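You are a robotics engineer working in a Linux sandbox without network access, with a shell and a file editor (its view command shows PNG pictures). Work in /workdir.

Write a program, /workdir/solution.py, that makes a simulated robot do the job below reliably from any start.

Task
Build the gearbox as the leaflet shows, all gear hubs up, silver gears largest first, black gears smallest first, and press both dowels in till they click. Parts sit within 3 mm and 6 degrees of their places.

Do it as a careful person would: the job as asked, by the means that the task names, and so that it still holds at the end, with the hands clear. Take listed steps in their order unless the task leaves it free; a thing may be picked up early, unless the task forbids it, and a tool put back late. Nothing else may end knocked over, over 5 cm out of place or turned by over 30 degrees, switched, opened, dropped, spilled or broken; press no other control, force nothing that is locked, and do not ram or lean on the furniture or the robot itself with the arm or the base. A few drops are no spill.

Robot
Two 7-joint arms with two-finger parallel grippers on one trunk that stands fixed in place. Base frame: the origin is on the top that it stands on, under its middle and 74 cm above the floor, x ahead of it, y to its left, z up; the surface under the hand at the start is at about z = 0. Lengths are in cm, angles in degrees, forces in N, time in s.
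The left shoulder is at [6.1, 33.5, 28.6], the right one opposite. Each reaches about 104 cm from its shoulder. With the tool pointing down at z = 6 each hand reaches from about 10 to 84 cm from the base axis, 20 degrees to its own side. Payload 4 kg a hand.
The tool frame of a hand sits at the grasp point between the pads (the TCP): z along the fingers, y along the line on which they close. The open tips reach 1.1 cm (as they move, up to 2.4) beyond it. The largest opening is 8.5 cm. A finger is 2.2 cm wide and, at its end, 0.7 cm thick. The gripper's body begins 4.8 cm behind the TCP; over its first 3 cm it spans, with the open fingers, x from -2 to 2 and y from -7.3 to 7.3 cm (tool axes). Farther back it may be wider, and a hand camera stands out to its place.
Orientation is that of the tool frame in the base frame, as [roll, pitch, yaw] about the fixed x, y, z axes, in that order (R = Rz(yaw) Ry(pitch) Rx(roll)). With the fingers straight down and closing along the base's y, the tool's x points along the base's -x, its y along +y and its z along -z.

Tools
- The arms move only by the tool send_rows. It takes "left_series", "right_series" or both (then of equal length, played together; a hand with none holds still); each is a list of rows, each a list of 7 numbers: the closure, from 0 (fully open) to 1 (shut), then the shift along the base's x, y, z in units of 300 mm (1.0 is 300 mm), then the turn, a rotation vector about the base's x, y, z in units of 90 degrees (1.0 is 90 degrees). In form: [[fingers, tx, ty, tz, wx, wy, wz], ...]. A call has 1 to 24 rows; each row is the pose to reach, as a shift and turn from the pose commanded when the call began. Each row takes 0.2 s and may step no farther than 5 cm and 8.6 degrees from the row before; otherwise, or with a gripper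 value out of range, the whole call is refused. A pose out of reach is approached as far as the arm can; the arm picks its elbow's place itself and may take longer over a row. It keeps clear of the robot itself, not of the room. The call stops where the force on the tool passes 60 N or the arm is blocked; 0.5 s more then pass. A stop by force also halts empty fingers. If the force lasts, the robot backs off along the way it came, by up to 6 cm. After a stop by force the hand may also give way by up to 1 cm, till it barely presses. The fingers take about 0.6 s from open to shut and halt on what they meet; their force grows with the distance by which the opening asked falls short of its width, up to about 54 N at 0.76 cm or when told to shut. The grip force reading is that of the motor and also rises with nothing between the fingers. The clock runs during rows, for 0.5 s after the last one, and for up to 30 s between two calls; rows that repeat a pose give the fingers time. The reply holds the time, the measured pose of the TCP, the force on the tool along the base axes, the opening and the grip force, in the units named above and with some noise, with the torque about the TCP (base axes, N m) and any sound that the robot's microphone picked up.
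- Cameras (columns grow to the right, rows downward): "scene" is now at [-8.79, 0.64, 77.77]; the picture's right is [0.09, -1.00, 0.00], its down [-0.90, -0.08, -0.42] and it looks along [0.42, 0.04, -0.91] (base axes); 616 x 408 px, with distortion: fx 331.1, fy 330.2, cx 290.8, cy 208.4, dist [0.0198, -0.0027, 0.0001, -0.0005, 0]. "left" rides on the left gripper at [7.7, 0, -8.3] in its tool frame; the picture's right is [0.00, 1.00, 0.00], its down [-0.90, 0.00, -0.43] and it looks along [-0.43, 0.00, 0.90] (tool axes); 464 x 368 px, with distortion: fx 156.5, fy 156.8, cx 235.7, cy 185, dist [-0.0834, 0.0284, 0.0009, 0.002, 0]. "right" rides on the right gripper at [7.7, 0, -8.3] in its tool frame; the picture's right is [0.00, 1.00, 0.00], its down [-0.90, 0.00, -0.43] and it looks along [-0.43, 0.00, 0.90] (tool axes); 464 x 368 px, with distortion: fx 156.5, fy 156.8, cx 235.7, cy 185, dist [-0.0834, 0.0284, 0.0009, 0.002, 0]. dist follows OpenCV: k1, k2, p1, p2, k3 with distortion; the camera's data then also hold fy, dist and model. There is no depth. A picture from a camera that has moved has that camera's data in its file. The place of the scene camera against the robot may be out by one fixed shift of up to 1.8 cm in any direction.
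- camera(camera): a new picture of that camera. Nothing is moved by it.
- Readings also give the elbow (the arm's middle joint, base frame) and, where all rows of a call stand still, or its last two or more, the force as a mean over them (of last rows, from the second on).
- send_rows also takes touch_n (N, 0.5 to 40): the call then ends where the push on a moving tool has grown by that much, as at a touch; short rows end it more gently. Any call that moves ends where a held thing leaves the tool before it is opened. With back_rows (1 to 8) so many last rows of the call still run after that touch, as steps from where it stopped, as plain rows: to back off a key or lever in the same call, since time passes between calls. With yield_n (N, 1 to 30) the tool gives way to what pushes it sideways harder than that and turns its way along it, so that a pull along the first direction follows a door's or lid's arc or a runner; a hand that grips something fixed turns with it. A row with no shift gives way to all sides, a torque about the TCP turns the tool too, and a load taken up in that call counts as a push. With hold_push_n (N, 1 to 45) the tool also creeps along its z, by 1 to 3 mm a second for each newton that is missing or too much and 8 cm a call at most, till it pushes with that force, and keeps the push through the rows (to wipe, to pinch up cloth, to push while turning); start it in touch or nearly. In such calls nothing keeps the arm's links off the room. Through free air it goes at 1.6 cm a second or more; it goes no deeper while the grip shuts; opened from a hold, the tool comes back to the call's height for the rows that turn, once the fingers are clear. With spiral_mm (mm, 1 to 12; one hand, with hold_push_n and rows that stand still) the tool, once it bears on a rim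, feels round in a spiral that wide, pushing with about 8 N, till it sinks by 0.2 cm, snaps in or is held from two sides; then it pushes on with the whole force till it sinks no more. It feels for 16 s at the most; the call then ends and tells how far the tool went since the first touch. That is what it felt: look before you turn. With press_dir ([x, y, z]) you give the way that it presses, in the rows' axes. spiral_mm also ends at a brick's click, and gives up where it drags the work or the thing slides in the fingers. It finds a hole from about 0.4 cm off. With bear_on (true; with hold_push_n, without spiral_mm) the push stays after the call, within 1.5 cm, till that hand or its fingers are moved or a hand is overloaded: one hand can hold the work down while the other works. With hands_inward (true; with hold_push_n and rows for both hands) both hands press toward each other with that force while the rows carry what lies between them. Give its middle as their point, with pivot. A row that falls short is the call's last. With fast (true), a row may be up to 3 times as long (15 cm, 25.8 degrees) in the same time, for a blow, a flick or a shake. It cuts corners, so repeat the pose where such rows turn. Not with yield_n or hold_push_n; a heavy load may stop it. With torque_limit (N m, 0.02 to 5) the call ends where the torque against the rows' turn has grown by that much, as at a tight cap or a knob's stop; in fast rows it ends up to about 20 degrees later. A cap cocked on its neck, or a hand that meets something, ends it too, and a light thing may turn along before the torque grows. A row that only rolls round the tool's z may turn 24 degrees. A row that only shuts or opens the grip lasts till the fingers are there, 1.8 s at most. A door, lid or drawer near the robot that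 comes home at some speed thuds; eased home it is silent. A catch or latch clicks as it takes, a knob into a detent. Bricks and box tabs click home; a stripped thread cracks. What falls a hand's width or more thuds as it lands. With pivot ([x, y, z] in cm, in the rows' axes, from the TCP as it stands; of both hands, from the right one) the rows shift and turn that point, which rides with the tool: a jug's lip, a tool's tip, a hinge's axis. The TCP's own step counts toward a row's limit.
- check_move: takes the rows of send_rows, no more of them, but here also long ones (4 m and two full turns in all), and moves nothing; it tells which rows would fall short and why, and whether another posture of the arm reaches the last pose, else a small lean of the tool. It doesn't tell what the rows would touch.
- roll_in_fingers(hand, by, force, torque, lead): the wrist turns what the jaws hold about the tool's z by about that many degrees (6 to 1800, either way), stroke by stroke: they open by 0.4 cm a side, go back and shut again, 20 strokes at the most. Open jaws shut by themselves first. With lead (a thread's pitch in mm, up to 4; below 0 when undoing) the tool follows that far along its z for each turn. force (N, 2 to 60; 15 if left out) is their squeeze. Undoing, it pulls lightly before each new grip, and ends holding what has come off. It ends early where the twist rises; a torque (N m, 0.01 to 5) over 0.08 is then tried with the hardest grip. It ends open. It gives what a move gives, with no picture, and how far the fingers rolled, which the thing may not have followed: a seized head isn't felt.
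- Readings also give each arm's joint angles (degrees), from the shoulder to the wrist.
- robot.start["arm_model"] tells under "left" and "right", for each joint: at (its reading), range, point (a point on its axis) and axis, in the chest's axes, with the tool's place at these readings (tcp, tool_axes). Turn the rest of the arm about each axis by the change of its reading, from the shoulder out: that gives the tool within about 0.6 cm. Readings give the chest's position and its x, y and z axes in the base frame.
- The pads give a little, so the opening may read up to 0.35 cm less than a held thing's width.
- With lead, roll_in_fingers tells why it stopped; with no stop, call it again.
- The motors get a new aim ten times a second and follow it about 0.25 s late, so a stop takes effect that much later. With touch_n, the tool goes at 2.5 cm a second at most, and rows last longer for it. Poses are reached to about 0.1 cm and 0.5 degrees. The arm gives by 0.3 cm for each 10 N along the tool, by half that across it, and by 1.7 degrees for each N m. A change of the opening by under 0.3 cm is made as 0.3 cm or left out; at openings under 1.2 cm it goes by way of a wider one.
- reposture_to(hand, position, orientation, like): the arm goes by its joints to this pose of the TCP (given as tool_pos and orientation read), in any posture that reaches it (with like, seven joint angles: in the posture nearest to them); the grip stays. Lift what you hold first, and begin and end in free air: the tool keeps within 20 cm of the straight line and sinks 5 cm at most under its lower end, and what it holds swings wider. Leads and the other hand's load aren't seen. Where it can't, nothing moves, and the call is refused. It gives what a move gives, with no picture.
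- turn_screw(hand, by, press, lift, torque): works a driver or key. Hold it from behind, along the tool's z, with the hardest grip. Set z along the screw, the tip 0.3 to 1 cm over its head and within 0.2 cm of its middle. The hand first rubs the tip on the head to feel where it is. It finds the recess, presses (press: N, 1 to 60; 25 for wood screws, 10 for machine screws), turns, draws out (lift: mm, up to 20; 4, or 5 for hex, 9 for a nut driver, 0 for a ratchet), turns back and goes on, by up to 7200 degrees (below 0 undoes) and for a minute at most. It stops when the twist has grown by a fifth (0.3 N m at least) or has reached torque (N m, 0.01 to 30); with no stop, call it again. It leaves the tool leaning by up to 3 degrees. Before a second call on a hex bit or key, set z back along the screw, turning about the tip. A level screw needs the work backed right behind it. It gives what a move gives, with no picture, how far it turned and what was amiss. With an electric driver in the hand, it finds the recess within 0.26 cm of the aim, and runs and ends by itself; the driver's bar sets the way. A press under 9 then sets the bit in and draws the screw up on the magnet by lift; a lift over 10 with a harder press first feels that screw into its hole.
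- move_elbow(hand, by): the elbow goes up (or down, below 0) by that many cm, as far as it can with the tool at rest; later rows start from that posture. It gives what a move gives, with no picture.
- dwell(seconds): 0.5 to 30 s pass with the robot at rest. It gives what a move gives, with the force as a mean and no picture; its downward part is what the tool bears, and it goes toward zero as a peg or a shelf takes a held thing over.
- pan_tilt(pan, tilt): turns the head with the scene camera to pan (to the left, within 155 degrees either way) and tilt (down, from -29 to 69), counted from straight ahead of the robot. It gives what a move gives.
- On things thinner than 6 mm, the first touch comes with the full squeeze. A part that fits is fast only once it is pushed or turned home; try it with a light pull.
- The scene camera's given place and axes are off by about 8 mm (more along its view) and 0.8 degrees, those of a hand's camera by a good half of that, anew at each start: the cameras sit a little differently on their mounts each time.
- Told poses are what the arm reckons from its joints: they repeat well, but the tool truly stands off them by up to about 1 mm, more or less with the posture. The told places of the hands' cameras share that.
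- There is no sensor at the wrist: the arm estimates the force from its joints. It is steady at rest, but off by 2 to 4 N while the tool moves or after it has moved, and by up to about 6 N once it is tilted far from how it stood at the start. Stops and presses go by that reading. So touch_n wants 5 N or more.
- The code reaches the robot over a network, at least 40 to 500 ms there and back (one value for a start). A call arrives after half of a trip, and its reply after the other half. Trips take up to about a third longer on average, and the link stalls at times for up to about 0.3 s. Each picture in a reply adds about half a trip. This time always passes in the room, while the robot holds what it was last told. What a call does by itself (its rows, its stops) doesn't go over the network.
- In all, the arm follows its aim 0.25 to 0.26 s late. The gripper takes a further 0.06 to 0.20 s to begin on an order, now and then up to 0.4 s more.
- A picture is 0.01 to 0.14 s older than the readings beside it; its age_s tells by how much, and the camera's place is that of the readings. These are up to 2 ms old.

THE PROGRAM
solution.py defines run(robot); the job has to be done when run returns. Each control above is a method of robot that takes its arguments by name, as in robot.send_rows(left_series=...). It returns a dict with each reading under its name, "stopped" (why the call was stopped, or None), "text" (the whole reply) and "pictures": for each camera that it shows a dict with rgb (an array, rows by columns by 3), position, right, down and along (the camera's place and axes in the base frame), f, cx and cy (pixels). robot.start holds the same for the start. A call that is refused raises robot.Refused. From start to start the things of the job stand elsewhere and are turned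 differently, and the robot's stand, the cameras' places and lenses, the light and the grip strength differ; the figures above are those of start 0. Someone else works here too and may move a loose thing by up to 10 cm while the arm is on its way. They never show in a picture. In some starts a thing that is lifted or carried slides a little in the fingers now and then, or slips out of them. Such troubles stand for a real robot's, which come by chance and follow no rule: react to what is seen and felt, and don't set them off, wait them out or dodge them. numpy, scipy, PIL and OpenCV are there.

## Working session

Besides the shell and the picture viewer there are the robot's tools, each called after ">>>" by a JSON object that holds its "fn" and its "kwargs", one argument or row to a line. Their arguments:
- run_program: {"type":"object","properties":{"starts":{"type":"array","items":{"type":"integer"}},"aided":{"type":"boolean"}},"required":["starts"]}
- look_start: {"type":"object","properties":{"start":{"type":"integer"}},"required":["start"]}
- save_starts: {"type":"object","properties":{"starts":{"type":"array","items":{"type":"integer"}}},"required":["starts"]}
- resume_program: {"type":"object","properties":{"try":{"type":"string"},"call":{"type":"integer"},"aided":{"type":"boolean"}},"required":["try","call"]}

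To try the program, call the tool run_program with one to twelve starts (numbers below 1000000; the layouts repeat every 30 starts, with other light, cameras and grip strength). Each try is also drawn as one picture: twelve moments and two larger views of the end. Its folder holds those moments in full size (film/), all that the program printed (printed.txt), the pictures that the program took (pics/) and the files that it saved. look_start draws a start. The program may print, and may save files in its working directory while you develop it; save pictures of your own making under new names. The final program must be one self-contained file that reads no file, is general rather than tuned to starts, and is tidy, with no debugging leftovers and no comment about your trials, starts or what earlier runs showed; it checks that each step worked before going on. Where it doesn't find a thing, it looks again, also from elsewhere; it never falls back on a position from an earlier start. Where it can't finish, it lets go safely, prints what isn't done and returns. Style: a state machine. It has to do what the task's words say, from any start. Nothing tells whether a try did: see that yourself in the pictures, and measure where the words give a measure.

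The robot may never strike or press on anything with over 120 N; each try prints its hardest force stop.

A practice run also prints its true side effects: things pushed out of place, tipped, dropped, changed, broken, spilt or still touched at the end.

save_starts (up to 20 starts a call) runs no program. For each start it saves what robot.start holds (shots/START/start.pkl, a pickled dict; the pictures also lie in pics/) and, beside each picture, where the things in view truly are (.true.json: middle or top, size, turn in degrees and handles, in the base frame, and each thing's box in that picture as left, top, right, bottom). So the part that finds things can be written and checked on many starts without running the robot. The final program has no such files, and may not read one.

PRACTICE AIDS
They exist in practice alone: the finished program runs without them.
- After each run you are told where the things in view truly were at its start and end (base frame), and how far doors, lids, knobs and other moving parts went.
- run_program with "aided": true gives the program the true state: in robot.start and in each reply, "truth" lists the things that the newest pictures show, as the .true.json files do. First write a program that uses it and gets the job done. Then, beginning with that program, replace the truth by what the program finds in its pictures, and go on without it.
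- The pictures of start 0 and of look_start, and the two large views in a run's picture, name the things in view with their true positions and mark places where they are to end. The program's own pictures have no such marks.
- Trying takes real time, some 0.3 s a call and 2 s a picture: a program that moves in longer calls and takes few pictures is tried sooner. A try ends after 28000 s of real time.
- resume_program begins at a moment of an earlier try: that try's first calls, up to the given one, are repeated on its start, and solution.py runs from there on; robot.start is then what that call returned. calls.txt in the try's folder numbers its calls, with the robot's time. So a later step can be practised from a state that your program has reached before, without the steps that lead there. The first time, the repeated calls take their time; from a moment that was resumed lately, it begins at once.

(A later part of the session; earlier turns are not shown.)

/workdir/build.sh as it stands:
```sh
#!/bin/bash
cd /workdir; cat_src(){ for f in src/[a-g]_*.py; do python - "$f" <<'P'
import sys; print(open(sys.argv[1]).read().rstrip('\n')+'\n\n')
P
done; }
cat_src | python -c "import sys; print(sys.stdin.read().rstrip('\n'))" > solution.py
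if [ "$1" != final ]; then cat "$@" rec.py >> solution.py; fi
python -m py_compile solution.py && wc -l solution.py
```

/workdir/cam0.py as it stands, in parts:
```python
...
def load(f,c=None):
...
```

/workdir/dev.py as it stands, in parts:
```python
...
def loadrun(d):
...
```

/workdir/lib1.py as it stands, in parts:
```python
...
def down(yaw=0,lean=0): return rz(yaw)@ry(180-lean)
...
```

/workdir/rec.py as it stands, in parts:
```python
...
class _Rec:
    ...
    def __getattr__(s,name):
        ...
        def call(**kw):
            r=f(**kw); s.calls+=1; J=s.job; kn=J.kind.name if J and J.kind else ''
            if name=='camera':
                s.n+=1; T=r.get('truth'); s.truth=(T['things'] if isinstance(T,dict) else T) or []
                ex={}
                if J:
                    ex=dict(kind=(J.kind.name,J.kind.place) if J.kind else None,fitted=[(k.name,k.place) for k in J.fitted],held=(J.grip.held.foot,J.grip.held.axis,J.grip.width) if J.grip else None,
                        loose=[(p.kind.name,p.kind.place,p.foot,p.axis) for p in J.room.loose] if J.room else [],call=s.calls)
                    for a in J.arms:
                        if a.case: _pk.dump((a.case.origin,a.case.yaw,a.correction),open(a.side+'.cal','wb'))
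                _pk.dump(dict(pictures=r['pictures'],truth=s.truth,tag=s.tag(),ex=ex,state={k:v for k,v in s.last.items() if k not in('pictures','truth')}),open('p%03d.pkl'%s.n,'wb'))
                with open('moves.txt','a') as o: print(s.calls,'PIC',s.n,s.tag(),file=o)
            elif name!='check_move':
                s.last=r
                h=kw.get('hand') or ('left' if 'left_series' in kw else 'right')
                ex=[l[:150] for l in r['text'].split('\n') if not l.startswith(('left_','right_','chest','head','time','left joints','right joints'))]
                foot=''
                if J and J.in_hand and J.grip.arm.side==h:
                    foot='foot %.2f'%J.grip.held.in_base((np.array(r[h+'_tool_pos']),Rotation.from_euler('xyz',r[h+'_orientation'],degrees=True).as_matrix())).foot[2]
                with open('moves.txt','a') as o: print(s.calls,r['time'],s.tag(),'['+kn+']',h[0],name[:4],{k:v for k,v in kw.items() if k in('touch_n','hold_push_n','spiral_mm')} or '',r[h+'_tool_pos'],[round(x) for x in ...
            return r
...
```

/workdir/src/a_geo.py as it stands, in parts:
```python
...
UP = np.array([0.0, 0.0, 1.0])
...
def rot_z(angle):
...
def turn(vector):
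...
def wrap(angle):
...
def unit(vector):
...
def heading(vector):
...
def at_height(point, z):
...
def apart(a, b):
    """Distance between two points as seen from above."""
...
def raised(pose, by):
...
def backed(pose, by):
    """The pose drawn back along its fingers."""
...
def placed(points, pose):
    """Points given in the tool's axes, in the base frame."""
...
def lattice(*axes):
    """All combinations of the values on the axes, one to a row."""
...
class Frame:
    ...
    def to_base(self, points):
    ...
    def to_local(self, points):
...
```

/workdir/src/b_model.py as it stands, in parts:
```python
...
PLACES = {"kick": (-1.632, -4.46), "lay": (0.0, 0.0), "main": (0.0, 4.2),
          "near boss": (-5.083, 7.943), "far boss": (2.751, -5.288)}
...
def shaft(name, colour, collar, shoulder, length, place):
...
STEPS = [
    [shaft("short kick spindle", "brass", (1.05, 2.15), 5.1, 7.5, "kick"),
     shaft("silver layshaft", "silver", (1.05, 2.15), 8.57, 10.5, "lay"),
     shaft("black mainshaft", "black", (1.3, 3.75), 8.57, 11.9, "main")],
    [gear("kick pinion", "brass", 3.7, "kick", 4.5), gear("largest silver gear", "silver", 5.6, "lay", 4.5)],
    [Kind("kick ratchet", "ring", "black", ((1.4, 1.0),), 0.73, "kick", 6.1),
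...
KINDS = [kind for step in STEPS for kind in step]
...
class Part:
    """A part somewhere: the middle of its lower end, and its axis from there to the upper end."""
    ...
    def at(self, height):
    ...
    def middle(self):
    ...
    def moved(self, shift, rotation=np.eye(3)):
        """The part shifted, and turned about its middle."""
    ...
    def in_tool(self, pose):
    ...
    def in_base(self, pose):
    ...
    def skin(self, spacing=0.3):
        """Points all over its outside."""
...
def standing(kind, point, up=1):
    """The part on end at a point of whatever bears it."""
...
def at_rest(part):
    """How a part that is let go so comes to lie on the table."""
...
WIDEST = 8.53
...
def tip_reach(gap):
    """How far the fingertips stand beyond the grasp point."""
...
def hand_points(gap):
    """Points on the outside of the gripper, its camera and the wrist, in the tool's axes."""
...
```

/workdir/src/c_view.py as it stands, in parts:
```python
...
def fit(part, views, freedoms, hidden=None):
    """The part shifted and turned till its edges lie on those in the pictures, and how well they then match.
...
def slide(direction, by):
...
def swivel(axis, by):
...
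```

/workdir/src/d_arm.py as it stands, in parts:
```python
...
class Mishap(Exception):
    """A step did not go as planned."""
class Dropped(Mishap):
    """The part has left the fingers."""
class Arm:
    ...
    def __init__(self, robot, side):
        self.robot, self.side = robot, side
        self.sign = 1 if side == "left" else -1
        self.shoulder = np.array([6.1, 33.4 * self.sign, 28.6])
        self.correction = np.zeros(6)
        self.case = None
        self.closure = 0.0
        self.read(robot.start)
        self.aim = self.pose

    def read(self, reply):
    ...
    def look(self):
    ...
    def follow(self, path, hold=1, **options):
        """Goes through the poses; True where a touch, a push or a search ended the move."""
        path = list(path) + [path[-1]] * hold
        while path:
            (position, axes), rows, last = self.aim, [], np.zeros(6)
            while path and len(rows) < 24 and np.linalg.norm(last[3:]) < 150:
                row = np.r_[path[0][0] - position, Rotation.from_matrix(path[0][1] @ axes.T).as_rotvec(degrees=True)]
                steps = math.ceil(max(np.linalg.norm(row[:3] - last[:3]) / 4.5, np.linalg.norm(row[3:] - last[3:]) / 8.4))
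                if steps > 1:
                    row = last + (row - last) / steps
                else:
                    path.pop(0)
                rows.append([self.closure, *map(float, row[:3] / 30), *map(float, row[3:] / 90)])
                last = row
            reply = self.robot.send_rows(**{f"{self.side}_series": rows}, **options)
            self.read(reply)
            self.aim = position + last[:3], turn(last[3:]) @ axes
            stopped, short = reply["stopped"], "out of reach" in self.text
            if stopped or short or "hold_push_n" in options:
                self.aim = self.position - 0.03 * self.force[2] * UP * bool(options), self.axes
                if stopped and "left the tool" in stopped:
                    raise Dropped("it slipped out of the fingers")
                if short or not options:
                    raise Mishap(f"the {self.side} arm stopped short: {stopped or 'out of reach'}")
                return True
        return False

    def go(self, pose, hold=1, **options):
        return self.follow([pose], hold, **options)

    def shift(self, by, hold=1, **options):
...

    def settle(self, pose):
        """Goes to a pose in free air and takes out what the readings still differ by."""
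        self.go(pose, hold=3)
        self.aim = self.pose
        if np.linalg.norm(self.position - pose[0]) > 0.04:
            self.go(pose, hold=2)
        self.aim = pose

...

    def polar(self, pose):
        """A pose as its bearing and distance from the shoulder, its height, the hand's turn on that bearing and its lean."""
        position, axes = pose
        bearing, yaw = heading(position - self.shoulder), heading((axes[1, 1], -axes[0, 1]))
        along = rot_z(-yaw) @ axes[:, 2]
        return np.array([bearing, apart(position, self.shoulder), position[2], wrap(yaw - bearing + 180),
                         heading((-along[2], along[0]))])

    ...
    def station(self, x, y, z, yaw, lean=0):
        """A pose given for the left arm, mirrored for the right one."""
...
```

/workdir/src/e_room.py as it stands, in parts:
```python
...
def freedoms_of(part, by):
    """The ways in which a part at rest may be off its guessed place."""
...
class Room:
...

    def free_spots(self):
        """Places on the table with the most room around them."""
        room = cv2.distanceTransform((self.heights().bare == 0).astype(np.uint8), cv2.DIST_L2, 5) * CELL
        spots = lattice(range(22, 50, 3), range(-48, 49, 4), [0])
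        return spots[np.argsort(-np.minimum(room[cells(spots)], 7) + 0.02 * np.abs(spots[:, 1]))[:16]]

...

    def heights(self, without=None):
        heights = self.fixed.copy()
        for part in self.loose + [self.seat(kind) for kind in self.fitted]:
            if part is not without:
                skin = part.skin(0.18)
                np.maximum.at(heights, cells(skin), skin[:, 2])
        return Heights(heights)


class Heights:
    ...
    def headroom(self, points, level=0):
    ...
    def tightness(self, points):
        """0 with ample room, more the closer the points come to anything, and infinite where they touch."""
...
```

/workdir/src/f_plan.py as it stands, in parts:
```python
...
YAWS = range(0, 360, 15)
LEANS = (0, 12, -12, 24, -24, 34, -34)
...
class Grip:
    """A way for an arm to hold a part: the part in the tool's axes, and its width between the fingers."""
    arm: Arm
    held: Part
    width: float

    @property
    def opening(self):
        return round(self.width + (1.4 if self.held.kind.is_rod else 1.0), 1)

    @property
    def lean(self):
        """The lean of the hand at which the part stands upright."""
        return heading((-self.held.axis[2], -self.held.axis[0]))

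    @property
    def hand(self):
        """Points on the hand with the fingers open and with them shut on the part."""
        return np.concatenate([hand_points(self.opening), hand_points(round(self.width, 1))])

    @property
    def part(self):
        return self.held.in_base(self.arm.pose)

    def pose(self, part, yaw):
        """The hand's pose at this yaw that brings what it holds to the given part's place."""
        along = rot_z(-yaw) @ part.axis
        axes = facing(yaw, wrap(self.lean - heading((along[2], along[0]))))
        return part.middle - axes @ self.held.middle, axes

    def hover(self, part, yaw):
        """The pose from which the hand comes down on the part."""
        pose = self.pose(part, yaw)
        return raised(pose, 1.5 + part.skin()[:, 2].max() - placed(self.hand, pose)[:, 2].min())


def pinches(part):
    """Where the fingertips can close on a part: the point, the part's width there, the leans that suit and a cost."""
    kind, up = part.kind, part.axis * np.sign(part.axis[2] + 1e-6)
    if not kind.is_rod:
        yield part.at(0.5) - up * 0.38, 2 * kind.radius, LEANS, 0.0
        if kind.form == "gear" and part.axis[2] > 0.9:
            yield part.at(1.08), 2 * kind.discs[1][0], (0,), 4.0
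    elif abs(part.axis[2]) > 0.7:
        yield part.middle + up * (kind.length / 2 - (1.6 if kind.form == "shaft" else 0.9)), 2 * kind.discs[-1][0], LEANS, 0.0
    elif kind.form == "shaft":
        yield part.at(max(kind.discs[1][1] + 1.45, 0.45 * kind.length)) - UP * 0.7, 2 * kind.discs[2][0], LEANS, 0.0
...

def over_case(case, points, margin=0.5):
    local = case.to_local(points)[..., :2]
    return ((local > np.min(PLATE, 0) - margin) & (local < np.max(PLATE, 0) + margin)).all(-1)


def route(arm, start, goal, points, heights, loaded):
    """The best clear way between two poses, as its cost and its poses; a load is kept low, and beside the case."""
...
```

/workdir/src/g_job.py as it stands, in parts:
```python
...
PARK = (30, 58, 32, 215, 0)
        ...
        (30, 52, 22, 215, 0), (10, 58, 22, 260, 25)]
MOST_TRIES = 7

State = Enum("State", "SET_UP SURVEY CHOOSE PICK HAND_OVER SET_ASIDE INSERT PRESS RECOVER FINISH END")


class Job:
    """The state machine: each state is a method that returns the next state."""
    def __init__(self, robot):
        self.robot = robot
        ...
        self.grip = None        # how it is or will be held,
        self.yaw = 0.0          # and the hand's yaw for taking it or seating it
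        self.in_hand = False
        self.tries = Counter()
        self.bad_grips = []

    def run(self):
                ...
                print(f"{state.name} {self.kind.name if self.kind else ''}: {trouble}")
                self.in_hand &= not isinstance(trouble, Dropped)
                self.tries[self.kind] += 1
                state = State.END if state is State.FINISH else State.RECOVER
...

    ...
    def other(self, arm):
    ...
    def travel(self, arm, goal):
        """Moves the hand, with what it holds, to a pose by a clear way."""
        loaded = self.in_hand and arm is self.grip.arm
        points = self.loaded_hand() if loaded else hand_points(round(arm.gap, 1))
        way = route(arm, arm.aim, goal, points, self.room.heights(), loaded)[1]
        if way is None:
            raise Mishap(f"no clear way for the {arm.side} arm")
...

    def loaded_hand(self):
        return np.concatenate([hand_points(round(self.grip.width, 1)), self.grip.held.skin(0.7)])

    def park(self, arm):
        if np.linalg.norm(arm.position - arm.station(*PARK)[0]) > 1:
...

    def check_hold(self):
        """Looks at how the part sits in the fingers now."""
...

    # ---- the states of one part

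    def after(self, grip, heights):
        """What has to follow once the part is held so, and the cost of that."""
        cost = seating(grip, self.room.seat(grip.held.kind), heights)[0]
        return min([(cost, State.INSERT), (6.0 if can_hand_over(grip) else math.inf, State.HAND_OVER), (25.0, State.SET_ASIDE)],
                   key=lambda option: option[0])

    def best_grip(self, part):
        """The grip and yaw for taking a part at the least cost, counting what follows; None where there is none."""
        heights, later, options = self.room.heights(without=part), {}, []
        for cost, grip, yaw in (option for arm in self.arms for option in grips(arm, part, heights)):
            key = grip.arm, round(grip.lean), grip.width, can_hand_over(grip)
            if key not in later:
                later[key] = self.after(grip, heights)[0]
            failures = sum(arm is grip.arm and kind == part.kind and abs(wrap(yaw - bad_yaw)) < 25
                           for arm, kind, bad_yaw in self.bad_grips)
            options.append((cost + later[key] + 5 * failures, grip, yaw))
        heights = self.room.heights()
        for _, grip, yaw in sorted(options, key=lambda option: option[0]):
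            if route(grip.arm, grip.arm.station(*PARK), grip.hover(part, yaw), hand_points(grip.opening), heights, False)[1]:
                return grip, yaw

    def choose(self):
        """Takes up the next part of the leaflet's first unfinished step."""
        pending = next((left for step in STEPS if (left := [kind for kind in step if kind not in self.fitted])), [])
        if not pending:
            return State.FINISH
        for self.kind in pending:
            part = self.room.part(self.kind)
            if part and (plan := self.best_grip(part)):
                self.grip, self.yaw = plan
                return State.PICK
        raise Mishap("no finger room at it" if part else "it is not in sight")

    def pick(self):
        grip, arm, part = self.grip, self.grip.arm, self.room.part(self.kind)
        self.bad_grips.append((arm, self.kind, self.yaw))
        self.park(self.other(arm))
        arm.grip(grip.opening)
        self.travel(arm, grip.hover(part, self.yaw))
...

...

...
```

View /workdir/v/a.png

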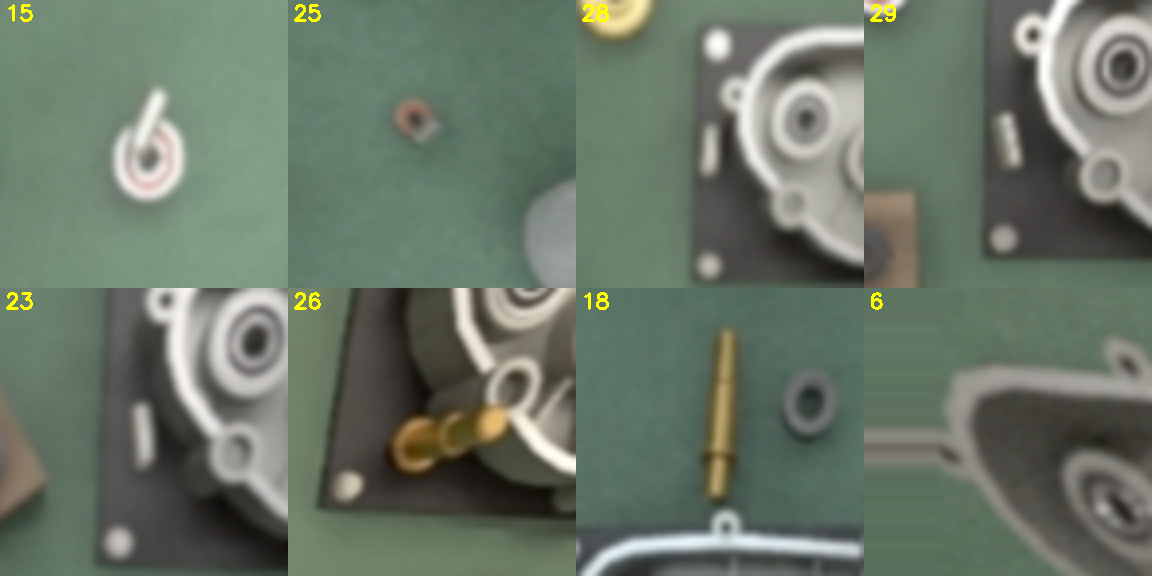

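```bash
cd /workdir; cp -r src src_ctx3; python - <<'E'
import re
def sub(f,a,b):
    s=open(f).read(); assert s.count(a)==1,(f,a,s.count(a)); open(f,'w').write(s.replace(a,b))
f='src/d_arm.py'
sub(f,"""        self.closure = 0.0
""","""        self.closure = 0.0
        self.loaded = False
""")
sub(f,"""                self.aim = self.position - 0.03 * self.force[2] * UP * bool(options), self.axes
                if stopped and "left the tool" in stopped:
                    raise Dropped("it slipped out of the fingers")
                if short or not options:
                    raise Mishap(f"the {self.side} arm stopped short: {stopped or 'out of reach'}")
                return True
        return False
""","""                self.aim = self.position - 0.03 * self.force[2] * UP * bool(options), self.axes
            if self.loaded and (self.gap < 0.5 or "left the tool" in self.text):
                self.loaded = False
                raise Dropped("it slipped out of the fingers")
            if short or stopped and not options:
                raise Mishap(f"the {self.side} arm stopped short: {stopped or 'out of reach'}")
            if stopped:
                return True
        return False
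""")
s=open(f).read(); a=s.index("    def settle("); b=s.index("    def polar(")
s=s[:a]+'''    def advance(self, start, end, touch):
        """Goes truly along a line till the end or a touch; the centimetre before its start serves to take aim."""
        back = unit(start[0] - end[0])
        self.follow([(start[0] + back * by, start[1]) for by in (1.0, 0.4)], hold=3)
        self.aim = self.pose
        return self.follow([start, end], hold=2, touch_n=touch)

    def sink_to(self, z, **options):
        """Goes straight up or down."""
        return self.go((at_height(self.aim[0], z), self.aim[1]), hold=2, **options)

    def grip(self, gap):
        """Sets the opening; 0 is the hardest grip."""
        self.loaded = False
        self.closure = float(np.clip(1 - gap / WIDEST, 0, 1))
        self.go(self.aim, hold=2)

'''+s[b:]
s=s.replace("sink_to","level")
open(f,'w').write(s)

f='src/f_plan.py'
s=open(f).read(); a=s.index("    @property\n    def hand(self)"); b=s.index("def over_case")
s=s[:a]+'''    @property
    def endwise(self):
        return abs(self.held.axis[1]) > 0.5

    @property
    def hand(self):
        """Points on the hand with the fingers open and with them shut on the part."""
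        return np.concatenate([hand_points(self.opening), hand_points(round(self.width, 1))])

    @property
    def laden(self):
        """Points on the shut hand and on the part in it."""
        return np.concatenate([hand_points(round(self.width, 1)), self.held.skin(0.7)])

    @property
    def part(self):
        return self.held.in_base(self.arm.pose)

    def pose(self, part, axes):
        """The hand's pose with these axes that brings what it holds to the given part's place."""
        return part.middle - axes @ self.held.middle, axes

    def hover(self, part, axes):
        """The pose from which the hand comes down on the part."""
        pose = self.pose(part, axes)
        return raised(pose, 1.6 + part.skin()[:, 2].max() - placed(self.hand, pose)[:, 2].min())


def pinches(part):
    """Where the fingertips can close on a part: the point, the width there, the yaws and leans that suit, and a cost."""
    kind, up = part.kind, part.axis * np.sign(part.axis[2] + 1e-6)
    yaws = YAWS if abs(part.axis[2]) > 0.97 else (heading(part.axis), heading(-part.axis))
    if not kind.is_rod:
        yield part.at(0.5) - up * 0.38, 2 * kind.radius, yaws, LEANS, 0.0
        if kind.form == "gear" and part.axis[2] > 0.9:
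            yield part.at(1.08), 2 * kind.discs[1][0], yaws, (0,), 4.0
    elif abs(part.axis[2]) > 0.7:
        top = part.middle + up * kind.length / 2
        yield top - up * (1.6 if kind.form == "shaft" else 0.9), 2 * kind.discs[-1][0], yaws, LEANS, 0.0
    elif kind.form == "shaft":
        yield part.at(max(kind.discs[1][1] + 1.45, 0.45 * kind.length)) - UP * 0.7, 2 * kind.discs[2][0], yaws, LEANS, 0.0
    else:
        yield part.at(0.05) - UP * 0.48, 2 * kind.radius, yaws, (0,), 0.0
        yield part.middle - UP * 0.48, 2 * kind.radius, yaws, LEANS, 0.0
        for aside in (-0.6, 0, 0.6):
            yield (part.middle - UP * 0.4 + aside * unit(np.cross(UP, part.axis)), kind.length,
                   np.add(yaws, 90), LEANS, 1.0 + abs(aside))


def pinching(arm, part, point, width, axes, sidelong=0.0):
    """The grip that has the fingertips at the point."""
    return Grip(arm, part.in_tool((point - axes @ (sidelong, 0, tip_reach(width)), axes)), width)


def grips(arm, part, heights):
    """Every way in which the arm can take the part where it is: the cost, the grip and the hand's axes."""
    on_end = abs(part.axis[2]) > 0.7
    ways = [part] + [Part(part.kind, part.at(part.kind.length), -part.axis)] * (part.kind.form not in ("shaft", "gear"))
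    for way in [max(ways, key=lambda way: way.axis[2])] if on_end else ways:
        for point, width, yaws, leans, cost in pinches(way):
            for yaw, lean in lattice(yaws, leans):
                axes = facing(yaw, lean)
                sidelong = 0.0 if part.kind.is_rod and on_end else float(np.clip(lean / 40, -0.5, 0.5))
                grip = pinching(arm, way, point, width, axes, sidelong)
                pose = grip.pose(way, axes)
                effort = arm.effort(pose, raised(pose, 6)) + 0.05 * max(-arm.sign * point[1], 0)
                if effort == math.inf:
                    continue
                hand = placed(grip.hand, pose)
                lift = max(0.0, 0.11 - heights.headroom(hand))
                if lift < 0.4:
                    grip.held = way.in_tool(raised(pose, lift))
                    yield cost + effort + abs(lean) / 15 + 4 * lift + heights.tightness(hand + UP * lift), grip, axes


def seating(grip, seat, heights):
    """The best way to bring the held part to its seat: the cost, the hand's axes, and how far short it has to stop."""
    best, most = (math.inf, None, 0), {"gear": 2.0, "ring": 1.5, "bearing": 0.6}.get(seat.kind.form, 0.2)
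    if grip.endwise or abs(grip.lean) > 45:
        return best
    for yaw in YAWS:
        pose = grip.pose(seat, facing(yaw, grip.lean))
        effort = grip.arm.effort(pose, raised(pose, 16 - seat.foot[2]))
        if effort < math.inf:
            hand = placed(grip.hand, pose)
            short = max(0.0, 0.01 - heights.headroom(hand))
            cost = effort + 0.5 * short + heights.tightness(hand + UP * short)
            if short < most and cost < best[0]:
                best = cost, pose[1], short
    return best


def pressing(arm, top, gap, heights):
    """The pose in which the fingertips, this far apart, bear on a point with the most room around the hand."""
    def cost(pose):
        turning = Rotation.from_matrix(pose[1] @ arm.axes.T).magnitude()
        return arm.effort(pose, raised(pose, 6)) + heights.tightness(placed(hand_points(gap), pose)) + 0.5 * turning

    return min(((top + UP * tip_reach(gap), facing(yaw)) for yaw in YAWS), key=cost)


def setting_down(grip, arms, spots, heights):
    """The pose that brings the held part to rest on one of the spots, where it can well be taken again."""
    rests = (0, 90, -90) if grip.held.kind.is_rod else (0, 180)
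    lean = 0 if grip.endwise else min((wrap(grip.lean - rest) for rest in rests), key=abs)
    options = []
    for spot in spots:
        for axes in (facing(yaw, lean) for yaw in YAWS):
            pose = spot - axes @ grip.held.middle, axes
            pose = raised(pose, -placed(grip.laden, pose)[:, 2].min())
            axis = axes @ grip.held.axis
            retaking = [(pose[0], facing(yaw)) for yaw in ((heading(axis), heading(-axis)) if abs(axis[2]) < 0.7 else (180,))]
            cost = grip.arm.effort(pose, raised(pose, 8)) + min(arm.effort(each) for arm in arms for each in retaking)
            if cost < math.inf:
                options.append((cost + 0.02 * apart(spot, grip.arm.position)
                                + heights.tightness(placed(grip.hand, raised(pose, 0.2))), pose))
    if not options:
        raise Mishap("there is no place to put it down")
    return min(options, key=lambda option: option[0])[1]


def can_hand_over(grip):
    """Whether the other hand can take the part from this grip and have it upright."""
    kind = grip.held.kind
    if kind.is_rod:
        return not grip.endwise and abs(abs(grip.lean) - 90) < 22 and abs(grip.held.at(kind.length)[0]) > 2.1
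    return kind.form == "gear" and abs(grip.lean) > 150


def meetings(grip, taker, heights):
    """Places for a handover, the best first: the cost, the giver's pose, the taker's grip and its axes."""
    giver, kind, found = grip.arm, grip.held.kind, []
    upright = standing(kind, (0, 0, 0))
    point, width, *_ = list(pinches(upright))[-1]
    taking = pinching(taker, upright, point, width, facing(0))
    tipped = 0 if kind.is_rod else 90
    for x, y, z, aside in lattice(range(14, 43, 7), range(-24, 25, 8), (15, 19, 24, 30), range(-60, 61, 15)):
        lean = wrap(grip.lean - tipped)
        yaw = aside - 90 * giver.sign + 180 * (lean < 0)
        giving = np.array([x, y, z]) - facing(yaw, lean) @ grip.held.middle, facing(yaw, lean)
        cost = giver.effort(giving, backed(giving, 5))
        if cost < math.inf:
            part = grip.held.in_base(giving)
            cost += 0.15 * z + 3 * over_case(giver.case, part.middle, margin=4) + heights.tightness(placed(grip.hand, giving))
            for axes in (facing(yaw + by, tipped) for by in ((-90, 90) if kind.is_rod else (180,))):
                pose = taking.pose(part, axes)
                total = cost + taker.effort(pose, backed(pose, 5)) + heights.tightness(placed(taking.hand, pose))
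                found += [(total, giving, taking, axes)] * bool(total < math.inf)
    return sorted(found, key=lambda meeting: meeting[0])


'''+s[b:]
open(f,'w').write(s)

f='src/e_room.py'
sub(f,'''    def heights(self, without=None):
        heights = self.fixed.copy()
        for part in self.loose + [self.seat(kind) for kind in self.fitted]:
            if part is not without:''','''    def heights(self, without=()):
        heights = self.fixed.copy()
        for part in self.loose + [self.seat(kind) for kind in self.fitted]:
            if part.kind not in without:''')

f='src/g_job.py'
s=open(f).read()
s=s.replace('''        self.yaw = 0.0          # and the hand's yaw for taking it or seating it
        self.in_hand = False
''','''        self.axes = None        # and the hand's axes for taking it
''').replace('''                self.in_hand &= not isinstance(trouble, Dropped)
''','')
s=s.replace('''        loaded = self.in_hand and arm is self.grip.arm
        points = self.loaded_hand() if loaded else hand_points(round(arm.gap, 1))
        way = route(arm, arm.aim, goal, points, self.room.heights(), loaded)[1]
''','''        points = self.grip.laden if arm.loaded else hand_points(round(arm.gap, 1))
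        way = route(arm, arm.aim, goal, points, self.room.heights(), arm.loaded)[1]
''').replace('''    def loaded_hand(self):
        return np.concatenate([hand_points(round(self.grip.width, 1)), self.grip.held.skin(0.7)])

''','')
a=s.index("    def check_hold(")
s=s[:a]+'''    # ---- the states of one part

    def due(self):
        """What is left of the leaflet's first unfinished step."""
        return next((left for step in STEPS if (left := [kind for kind in step if kind not in self.fitted])), [])

    def after(self, grip, heights):
        """What has to follow once the part is held so, and the cost of that."""
        if grip.held.kind not in self.due():
            return 0.0, State.SET_ASIDE
        cost = seating(grip, self.room.seat(grip.held.kind), heights)[0]
        return min([(cost, State.INSERT), (6.0 if can_hand_over(grip) else math.inf, State.HAND_OVER), (25.0, State.SET_ASIDE)],
                   key=lambda option: option[0])

    def best_grip(self, part):
        """The grip and the hand's axes for taking a part at the least cost, counting what follows; or None."""
        heights, later, options = self.room.heights(without=[part.kind]), {}, []
        for cost, grip, axes in (option for arm in self.arms for option in grips(arm, part, heights)):
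            key = grip.arm, grip.endwise or round(grip.lean / 4), grip.width, can_hand_over(grip)
            if key not in later:
                later[key] = self.after(grip, heights)[0]
            failures = sum(arm is grip.arm and kind == part.kind and axes[:, 1] @ bad[:, 1] > 0.9
                           for arm, kind, bad in self.bad_grips)
            options.append((cost + later[key] + 5 * failures, grip, axes))
        heights = self.room.heights()
        for _, grip, axes in sorted(options, key=lambda option: option[0]):
            if route(grip.arm, grip.arm.station(*PARK), grip.hover(part, axes), hand_points(grip.opening), heights, False)[1]:
                return grip, axes

    def choose(self):
        """Takes up a part that is due, or first whatever lies on it."""
        if not self.due():
            return State.FINISH
        for self.kind in sorted(self.due(), key=lambda kind: kind != self.kind):
            part = self.room.part(self.kind)
            if part and (plan := self.best_grip(self.room.uppermost(part))):
                self.grip, self.axes = plan
                self.kind = self.grip.held.kind
                return State.PICK
        raise Mishap("no finger room at it" if part else "it is not in sight")

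    def pick(self):
        grip, arm, part = self.grip, self.grip.arm, self.room.part(self.kind)
        self.bad_grips.append((arm, self.kind, self.axes))
        self.park(self.other(arm))
        arm.grip(grip.opening)
        self.travel(arm, grip.hover(part, self.axes))
        seen = self.room.confirm(part, arm.look())
        if seen is None:
            raise Mishap("it is not where it was seen")
        axes = rot_z(wrap(heading(seen.axis) - heading(part.axis)) * (abs(part.axis[2]) < 0.97)) @ self.axes
        if arm.advance(raised(grip.hover(seen, axes), -1.1), grip.pose(seen, axes), touch=7):
            raise Mishap("the fingers met something on the way down")
        self.take_hold(grip)
        self.bad_grips.pop()
        self.room.loose.remove(part)
        return self.after(grip, self.room.heights())[1]

    def take_hold(self, grip):
        """Shuts the fingers and checks by their opening that they have the part."""
        grip.arm.grip(0)
        gap = grip.arm.gap
        if not -0.4 < gap - grip.width < 0.25 + 0.2 * grip.endwise:
            grip.arm.grip(max(grip.opening, gap + 1))
            raise Mishap(f"the fingers closed to {gap:.2f} cm, not to {grip.width:.2f}")
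        grip.arm.loaded = True

    def has_slid(self):
        """Whether the part sits elsewhere in the fingers than where it was taken."""
        arm, part = self.grip.arm, self.grip.part
        return arm.gap < self.grip.width - 0.5 or out_of_place(part, arm.look())

    def hand_over(self):
        """Stands a lying rod on end, or turns a gear over, by passing it to the other hand."""
        giver, taker, heights = self.grip.arm, self.other(self.grip.arm), self.room.heights()
        for _, giving, taking, axes in meetings(self.grip, taker, heights)[:40]:
            if route(giver, giver.aim, giving, self.grip.laden, heights, True)[1]:
                break
        else:
            return State.SET_ASIDE
        taker.grip(taking.opening + 0.6)
        self.travel(giver, giving)
        if self.has_slid():
            return State.SET_ASIDE
        part = self.grip.part
        pose = taking.pose(part.moved(taker.case.to_base(giver.case.to_local(part.middle)) - part.middle), axes)
        self.travel(taker, backed(pose, 10))
        try:
            giver.go(giver.aim)
            if taker.advance(backed(pose, 2.2), pose, touch=7):
                raise Mishap("the hands met")
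            self.take_hold(taking)
        except Mishap:
            taker.go(backed(pose, 10))
            self.park(taker)
            raise
        giver.grip(self.grip.opening + 0.8)
        self.grip = taking
        giver.go(backed(giving, 6))
        self.park(giver)
        return State.SET_ASIDE

    def set_aside(self):
        """Brings the part down on a free place. An upright shaft is gauged there; all else is let go and taken anew."""
        grip, arm, kind = self.grip, self.grip.arm, self.kind
        self.tries[kind] += 0.5
        self.park(self.other(arm))
        pose = setting_down(grip, self.arms, self.room.free_spots(), self.room.heights())
        self.travel(arm, raised(pose, 2))
        touched = arm.level(pose[0][2] - 1.5, touch_n=6)
        if touched and kind.form == "shaft" and grip.part.axis[2] > 0.9:
            grip.held = gauge(grip.part, arm.look()).in_tool(arm.pose)
            if self.tries[kind] < MOST_TRIES and self.after(grip, self.room.heights())[1] is State.INSERT:
                return State.INSERT
            yaw = heading(-arm.axes[:, 0])
            arm.go(grip.pose(standing(kind, grip.part.foot), facing(yaw, grip.lean)), hold=3)
        self.room.loose.append(at_rest(grip.part))
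        arm.grip(grip.opening)
        arm.level(grip.hover(grip.part, arm.axes)[0][2])
        return State.CHOOSE if self.tries[kind] < MOST_TRIES else State.FINISH

    def gate(self, above, heights):
        """The pose beside the case from which the held part is best brought in over its seat."""
        arm, laden, options = self.grip.arm, self.grip.laden, []
        for side in (-11.5, 11.5):
            beside = above[0] + rot_z(arm.case.yaw)[:, 0] * (side - PLACES[self.kind.place][0]), above[1]
            cost, way = route(arm, beside, above, laden, heights, True)
            if way:
                options.append((cost + route(arm, arm.aim, way[0], laden, heights, True)[0], way[0]))
        return min(options, key=lambda option: option[0], default=(0, above))[1]

    def insert(self):
        """Lowers the part onto its shaft or into its bore, and lets go once it has taken."""
        grip, arm, kind = self.grip, self.grip.arm, self.kind
        seat, heights = self.room.seat(kind, arm.case), self.room.heights()
        _, axes, short = seating(grip, seat, heights)
        seated = grip.pose(seat, axes)
        entering, home = raised(seated, kind.entry - kind.seated), seated[0][2] + (short or -0.5)
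        self.travel(arm, self.gate(raised(entering, 1.4), heights))
        if self.tries[kind] < MOST_TRIES - 2 and self.has_slid():
            return State.SET_ASIDE
        self.travel(arm, raised(entering, 1.4))

        def depth():
            return entering[0][2] - arm.position[2]

        bite, hold = BITES[kind.form]
        try:
            touched = arm.advance(raised(entering, 0.3), (at_height(seated[0], home), axes), touch=8)
            if -0.3 < depth() < bite:
                arm.go(arm.aim, hold=3, hold_push_n=10, spiral_mm=5, press_dir=[0, 0, -1])
            if depth() > bite and arm.position[2] > seated[0][2] + short + 0.2:
                touched = arm.level(home, touch_n=22)
        except Dropped:
            if depth() < -0.4:
                raise
            return State.PRESS
        there = touched and abs(arm.position[2] - seated[0][2]) < 0.25
        if not there and (depth() < hold or kind.form == "shaft"):
            reached = depth()
            arm.level(entering[0][2] + 1.4)
            raise Mishap(f"it goes in by {reached:.2f} cm only")
        if not there or kind.form in ("bearing", "dowel"):
            return State.PRESS
        arm.grip(grip.opening)
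        self.fitted.append(kind)
        return State.CHOOSE

    def press(self):
        """Lets go, pushes the part home with the fingertips, and feels that it is there."""
        arm, kind = self.grip.arm, self.kind
        gap = 0.0 if kind.is_rod else 1.6
        around = self.room.heights(without=[shaft for shaft in STEPS[0] if shaft.place == kind.place])
        home = pressing(arm, self.room.seat(kind, arm.case).at(kind.length), gap, around)
        rise = kind.entry - kind.seated
        arm.grip(self.grip.opening)
        arm.level(max(home[0][2] + rise + 1.6, arm.position[2] + 1))
        arm.grip(gap)
        self.travel(arm, raised(home, rise + 1.5))

        def proud():
            return arm.position[2] - home[0][2]

        clicked = False
        if arm.advance(raised(home, rise + 0.4), raised(home, -0.5), touch=8) and proud() < rise - 0.1:
            while not clicked and proud() > -0.4 and arm.force[2] < (FIRM.get(kind.form, -9) if proud() < 0.2 else 50):
                arm.shift(-UP * 0.2, hold=2)
                clicked = kind.form == "dowel" and "snap" in arm.text
        standing_out = proud()
        arm.level(home[0][2] + rise + 1.5)
        if abs(standing_out) > 0.3:
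            raise Mishap(f"it is felt {standing_out:.2f} cm above its place")
        self.fitted.append(kind)
        return State.CHOOSE

    # ---- trouble and the end

    def recover(self):
        if any(arm.loaded for arm in self.arms):
            return State.SET_ASIDE if self.tries[self.kind] < MOST_TRIES + 2 else State.FINISH
        if self.grip and self.grip.arm.gap < self.grip.opening - 0.3:
            self.grip.arm.grip(self.grip.opening)
        if self.tries[self.kind] >= MOST_TRIES:
            return State.FINISH
        return State.SURVEY if self.room else State.SET_UP

    def finish(self):
        for arm in self.arms:
            if arm.loaded:
                arm.level(0, touch_n=6)
                arm.grip(self.grip.opening)
        for arm in self.arms if self.room else []:
            self.park(arm)
        return State.END


def run(robot):
    Job(robot).run()
'''
s=s.replace('''MOST_TRIES = 7
''','''MOST_TRIES = 7
# How deep a part has gone in once it has found its way, and once it stays there by itself.
BITES = {"shaft": (0.4, 1.5), "gear": (0.4, 0.8), "ring": (0.4, 0.8), "bearing": (0.25, 0.35), "dowel": (0.05, 0.25)}
# The push that tight parts get when they seem to be home.
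FIRM = {"bearing": 25, "dowel": 48}
''')
open(f,'w').write(s)

f='src/c_view.py'
s=open(f).read().rstrip('\n')+'''


def out_of_place(part, view):
    """Whether the holding hand's picture shows the part clearly off the place where it should be."""
    closing = view.pose[1][:, 1]
    aside = np.cross(closing, unit(part.middle - view.position))
    swinging = part.kind.form == "shaft"
    near = fit(part, [view], [slide(aside, 0.1)] + [swivel(closing, 0.8)] * swinging)[1]
    far = fit(part, [view], [slide(aside, 1.2)] + [swivel(closing, 12)] * swinging)[1]
    return far > near + 0.04


def gauge(part, view):
    """A held shaft's true place, from the holding hand's picture while its foot touches the table."""
    closing = view.pose[1][:, 1]
    along = np.cross(UP, closing)
    return fit(part.moved(-UP * part.foot[2]), [view], [slide(along, 1.5), swivel(closing, 14)])[0]
'''
open(f,'w').write(s)

f='src/e_room.py'
sub(f,'''    def free_spots(self):''','''    def uppermost(self, part):
        """The part itself, or the one that lies on it."""
        return next((other for other in self.loose if other.middle[2] > part.middle[2] + 0.7 and other.skin()[:, 2].min() > 0.5
                     and apart(other.middle, part.middle) < part.kind.radius + 0.3), part)

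    def confirm(self, part, view):
        """The part's exact place in a close picture, or None where it is not there."""
        seen, score = fit(part, [view], freedoms_of(part, 1.0))
        return seen if score > 0.15 else None

    def free_spots(self):''')
sub('rec.py',"J.in_hand and J.grip.arm.side==h","J.grip and J.grip.arm.loaded and J.grip.arm.side==h")
sub('rec.py',"ex=[l[:150] for l in","ex=[l[:150].replace(': the force on the tool changed by as much as was asked','').split('; the commanded')[0] for l in")
E
./build.sh; cat > h3.py <<'E'
from dev import *
def kindof(name): return next(k for k in KINDS if k.name==name)
def margin(part,view):
    closing = view.pose[1][:, 1]
    aside = np.cross(closing, unit(part.middle - view.position))
    swinging = part.kind.form == "shaft"
    near = fit(part, [view], [slide(aside, 0.1)] + [swivel(closing, 0.8)] * swinging)[1]
    far = fit(part, [view], [slide(aside, 1.2)] + [swivel(closing, 12)] * swinging)[1]
    return far-near
if __name__=='__main__':
  for d in sys.argv[1:]:
    V,case=loadrun(d)
    for v in V:
        if 'check_hold' in v.tag or 'has_slid' in v.tag:
            ex=pickle.load(open(v.file,'rb'))['ex']; k=kindof(ex['kind'][0])
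            p=Part(k,ex['held'][0],ex['held'][1]).in_base(v.pose); x,y,z=v.pose[1].T
            print(v.file[-16:],k.name[-12:],'%.3f |'%margin(p,v),np.array([margin(q,v) for q in (p.moved(.3*x),p.moved(-.3*x),p.moved(.5*z),p.moved(-.5*z),p.moved(.6*x,turn(6*y)),p.moved(.6*x,turn(-6*y)))]))
E
python h3.py runs/022_start6?
```

```text
1507 solution.py
start60/p028.pkl kick spindle 0.003 | [0.07 0.   0.06 0.01 0.21 0.08]
start60/p030.pkl ver layshaft -0.058 | [ 0.01 -0.01 -0.04 -0.07  0.13  0.1 ]
start60/p032.pkl ck mainshaft -0.000 | [0.01 0.02 0.02 0.01 0.04 0.03]
start60/p034.pkl kick pinion -0.000 | [0.01 0.12 0.02 0.16 0.11 0.18]
start60/p036.pkl  silver gear 0.000 | [0.02 0.12 0.03 0.18 0.12 0.12]
start60/p052.pkl  silver gear 0.000 | [0.04 0.04 0.04 0.13 0.12 0.04]
start61/p028.pkl kick spindle 0.008 | [0.09 0.02 0.06 0.   0.26 0.12]
start61/p029.pkl kick spindle -0.003 | [-0.    0.07  0.    0.08  0.08  0.1 ]
start61/p031.pkl ver layshaft 0.002 | [-0.01  0.08 -0.    0.04  0.15  0.06]
start61/p047.pkl ck mainshaft -0.018 | [0.1  0.   0.08 0.   0.19 0.06]
start61/p048.pkl ck mainshaft 0.020 | [0.04 0.04 0.04 0.07 0.12 0.05]
```

```bash
cd /workdir; sed -i 's/return far > near + 0.04/return far > near + 0.03/' src/c_view.py; ./build.sh
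```

```text
1507 solution.py
```

>>> {"fn": "run_program", "kwargs": {
  "starts": [60,61],
  "aided": true
}}

```text
start 60: the program ran to its end; ended at 1398 s after 548 calls; force stops 1, the hardest at 60 N; side effects: none; picture: runs/023_start60/film.png
truly, at the start (base frame, cm): black mainshaft middle [39.5, -19.3, 6.7], turned -108.0 degrees; silver layshaft middle [37.9, -24.0, 6.0], turned -108.0 degrees; short kick spindle middle [26.5, -29.1, 3.8], turned 76.0 degrees; largest silver gear middle [32.8, 23.9, 0.8], turned 77.0 degrees; large silver gear middle [45.9, 39.0, 0.8], turned 89.0 degrees; medium silver gear middle [28.7, 32.0, 0.8], turned 136.0 degrees; small silver gear middle [42.2, 47.6, 0.8], turned 39.0 degrees; small black gear middle [18.0, 4.7, 0.8], turned -166.0 degrees; medium black gear middle [7.5, 15.9, 0.8], turned 87.0 degrees; large black gear middle [28.6, 44.3, 0.8], turned 79.0 degrees; kick pinion middle [14.5, -35.1, 0.8], turned -96.0 degrees; kick ratchet middle [51.8, -39.9, 0.5], turned -113.0 degrees; sealed bearing middle [22.3, -1.9, 0.5], turned -7.0 degrees; sealed bearing middle [42.7, 2.6, 0.5], turned -165.0 degrees; hollow dowel middle [23.5, -12.8, 0.6], turned 56.0 degrees; hollow dowel middle [48.4, -25.2, 0.6], turned 124.0 degrees
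truly, at the end (base frame, cm): black mainshaft middle [33.5, 1.4, 8.3], turned -33.0 degrees; silver layshaft middle [33.5, -2.8, 7.6], turned -27.0 degrees; short kick spindle middle [31.9, -7.3, 6.1], turned 136.0 degrees; largest silver gear middle [33.5, -2.8, 5.3], turned 31.0 degrees; large silver gear middle [33.5, -2.8, 6.9], turned 13.0 degrees; medium silver gear middle [33.5, -2.8, 8.5], turned 46.0 degrees; small silver gear middle [33.5, -2.8, 10.1], turned -25.0 degrees; small black gear middle [33.5, 1.4, 6.9], turned 84.0 degrees; medium black gear middle [33.5, 1.4, 8.5], turned 161.0 degrees; large black gear middle [11.4, 4.6, 0.8], turned -54.0 degrees; kick pinion middle [31.9, -7.3, 5.3], turned -126.0 degrees; kick ratchet middle [31.8, -7.2, 6.6], turned 21.0 degrees; sealed bearing middle [33.5, 1.4, 11.3], turned -52.0 degrees; sealed bearing middle [33.5, -2.8, 11.6], turned 89.0 degrees; hollow dowel middle [19.5, -20.6, 0.6], turned 129.0 degrees; hollow dowel middle [48.4, -25.2, 0.6], turned 124.0 degrees
PICK small silver gear: the fingers met something on the way down
PICK small silver gear: the fingers met something on the way down
SURVEY small silver gear: the left arm stopped short: stopped in row 22 (left hand): the held thing left the tool; the commanded pose is now the measured one
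INSERT small silver gear: it slipped out of the fingers
HAND_OVER hollow dowel: the right arm stopped short: stopped in row 19 (left hand): the force on the tool passed its limit at 60 N (the readings are from after the stop) (hand on the other arm); the commanded pose is now the measured one
HAND_OVER hollow dowel: the right arm stopped short: stopped in row 24 (right hand): the arm was blocked (hand on the other arm); the commanded pose is now the measured one
HAND_OVER hollow dowel: the right arm stopped short: stopped in row 24 (right hand): the arm was blocked (hand on the other arm); the commanded pose is now the measured one
HAND_OVER hollow dowel: the right arm stopped short: stopped in row 24 (right hand): the arm was blocked (hand on the other arm); the commanded pose is now the measured one
HAND_OVER hollow dowel: the right arm stopped short: stopped in row 24 (right hand): the arm was blocked (hand on the other arm); the commanded pose is now the measured one
Not fitted: hollow dowel (near boss), hollow dowel (far boss)
time 1398.0 calls 548 pics 111 cpu 58

start 61: the program ran to its end; ended at 1399 s after 678 calls; force stops 2, the hardest at 63 N; side effects: gb main4 on the floor; picture: runs/023_start61/film.png
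truly, at the start (base frame, cm): black mainshaft middle [47.5, -27.8, 6.7], turned -94.0 degrees; silver layshaft middle [47.1, -32.8, 6.0], turned -94.0 degrees; short kick spindle middle [40.4, -41.0, 3.8], turned 75.0 degrees; largest silver gear middle [56.5, 28.1, 0.8], turned 45.0 degrees; large silver gear middle [39.3, 20.8, 0.8], turned 45.0 degrees; medium silver gear middle [26.1, 30.7, 0.8], turned -176.0 degrees; small silver gear middle [28.3, 17.9, 0.8], turned -25.0 degrees; small black gear middle [48.2, 2.6, 0.8], turned 160.0 degrees; medium black gear middle [48.6, 34.2, 0.8], turned 86.0 degrees; large black gear middle [18.7, 18.7, 0.8], turned 154.0 degrees; kick pinion middle [15.9, -10.0, 0.8], turned 20.0 degrees; kick ratchet middle [16.4, -33.0, 0.5], turned 111.0 degrees; sealed bearing middle [20.4, -2.4, 0.5], turned 101.0 degrees; sealed bearing middle [33.0, -24.1, 0.5], turned -113.0 degrees; hollow dowel middle [18.1, -16.0, 0.6], turned -31.0 degrees; hollow dowel middle [38.4, -20.5, 0.6], turned 148.0 degrees
truly, at the end (base frame, cm): black mainshaft middle [33.5, -3.6, 8.3], turned -19.0 degrees; silver layshaft middle [33.5, -7.8, 7.6], turned -109.0 degrees; short kick spindle middle [31.9, -12.3, 6.1], turned -116.0 degrees; largest silver gear middle [33.5, -7.8, 5.3], turned -136.0 degrees; large silver gear middle [33.5, -7.8, 6.9], turned 120.0 degrees; medium silver gear middle [33.5, -7.8, 8.5], turned -86.0 degrees; small silver gear middle [33.5, -7.8, 10.1], turned -40.0 degrees; small black gear middle [33.5, -3.6, 6.9], turned 80.0 degrees; medium black gear middle [33.5, -3.6, 8.5], turned 101.0 degrees; kick pinion middle [31.9, -12.3, 5.3], turned 130.0 degrees; kick ratchet middle [31.8, -12.2, 6.6],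 turned 142.0 degrees; sealed bearing middle [33.5, -7.8, 11.5], turned 131.0 degrees; sealed bearing middle [33.5, -3.6, 11.6], turned -39.0 degrees; hollow dowel middle [36.3, -13.1, 6.4], turned -161.0 degrees; hollow dowel middle [28.4, 0.2, 6.4], turned -126.0 degrees; folded orange t-shirt middle [30.0, 75.8, 2.9], turned -89.0 degrees
PICK small silver gear: the fingers met something on the way down
PICK small silver gear: the fingers met something on the way down
PICK small silver gear: the fingers met something on the way down
HAND_OVER hollow dowel: the right arm stopped short: stopped in row 19 (left hand): the force on the tool passed its limit at 63 N (the readings are from after the stop) (hand on the other arm); the commanded pose is now the measured one
HAND_OVER hollow dowel: the right arm stopped short: stopped in row 20 (left hand): the force on the tool passed its limit at 63 N (the readings are from after the stop) (hand on the other arm); the commanded pose is now the measured one
PICK hollow dowel: the fingers closed to 0.00 cm, not to 1.20
The gearbox is built.
time 1399.3 calls 678 pics 133 cpu 74
```

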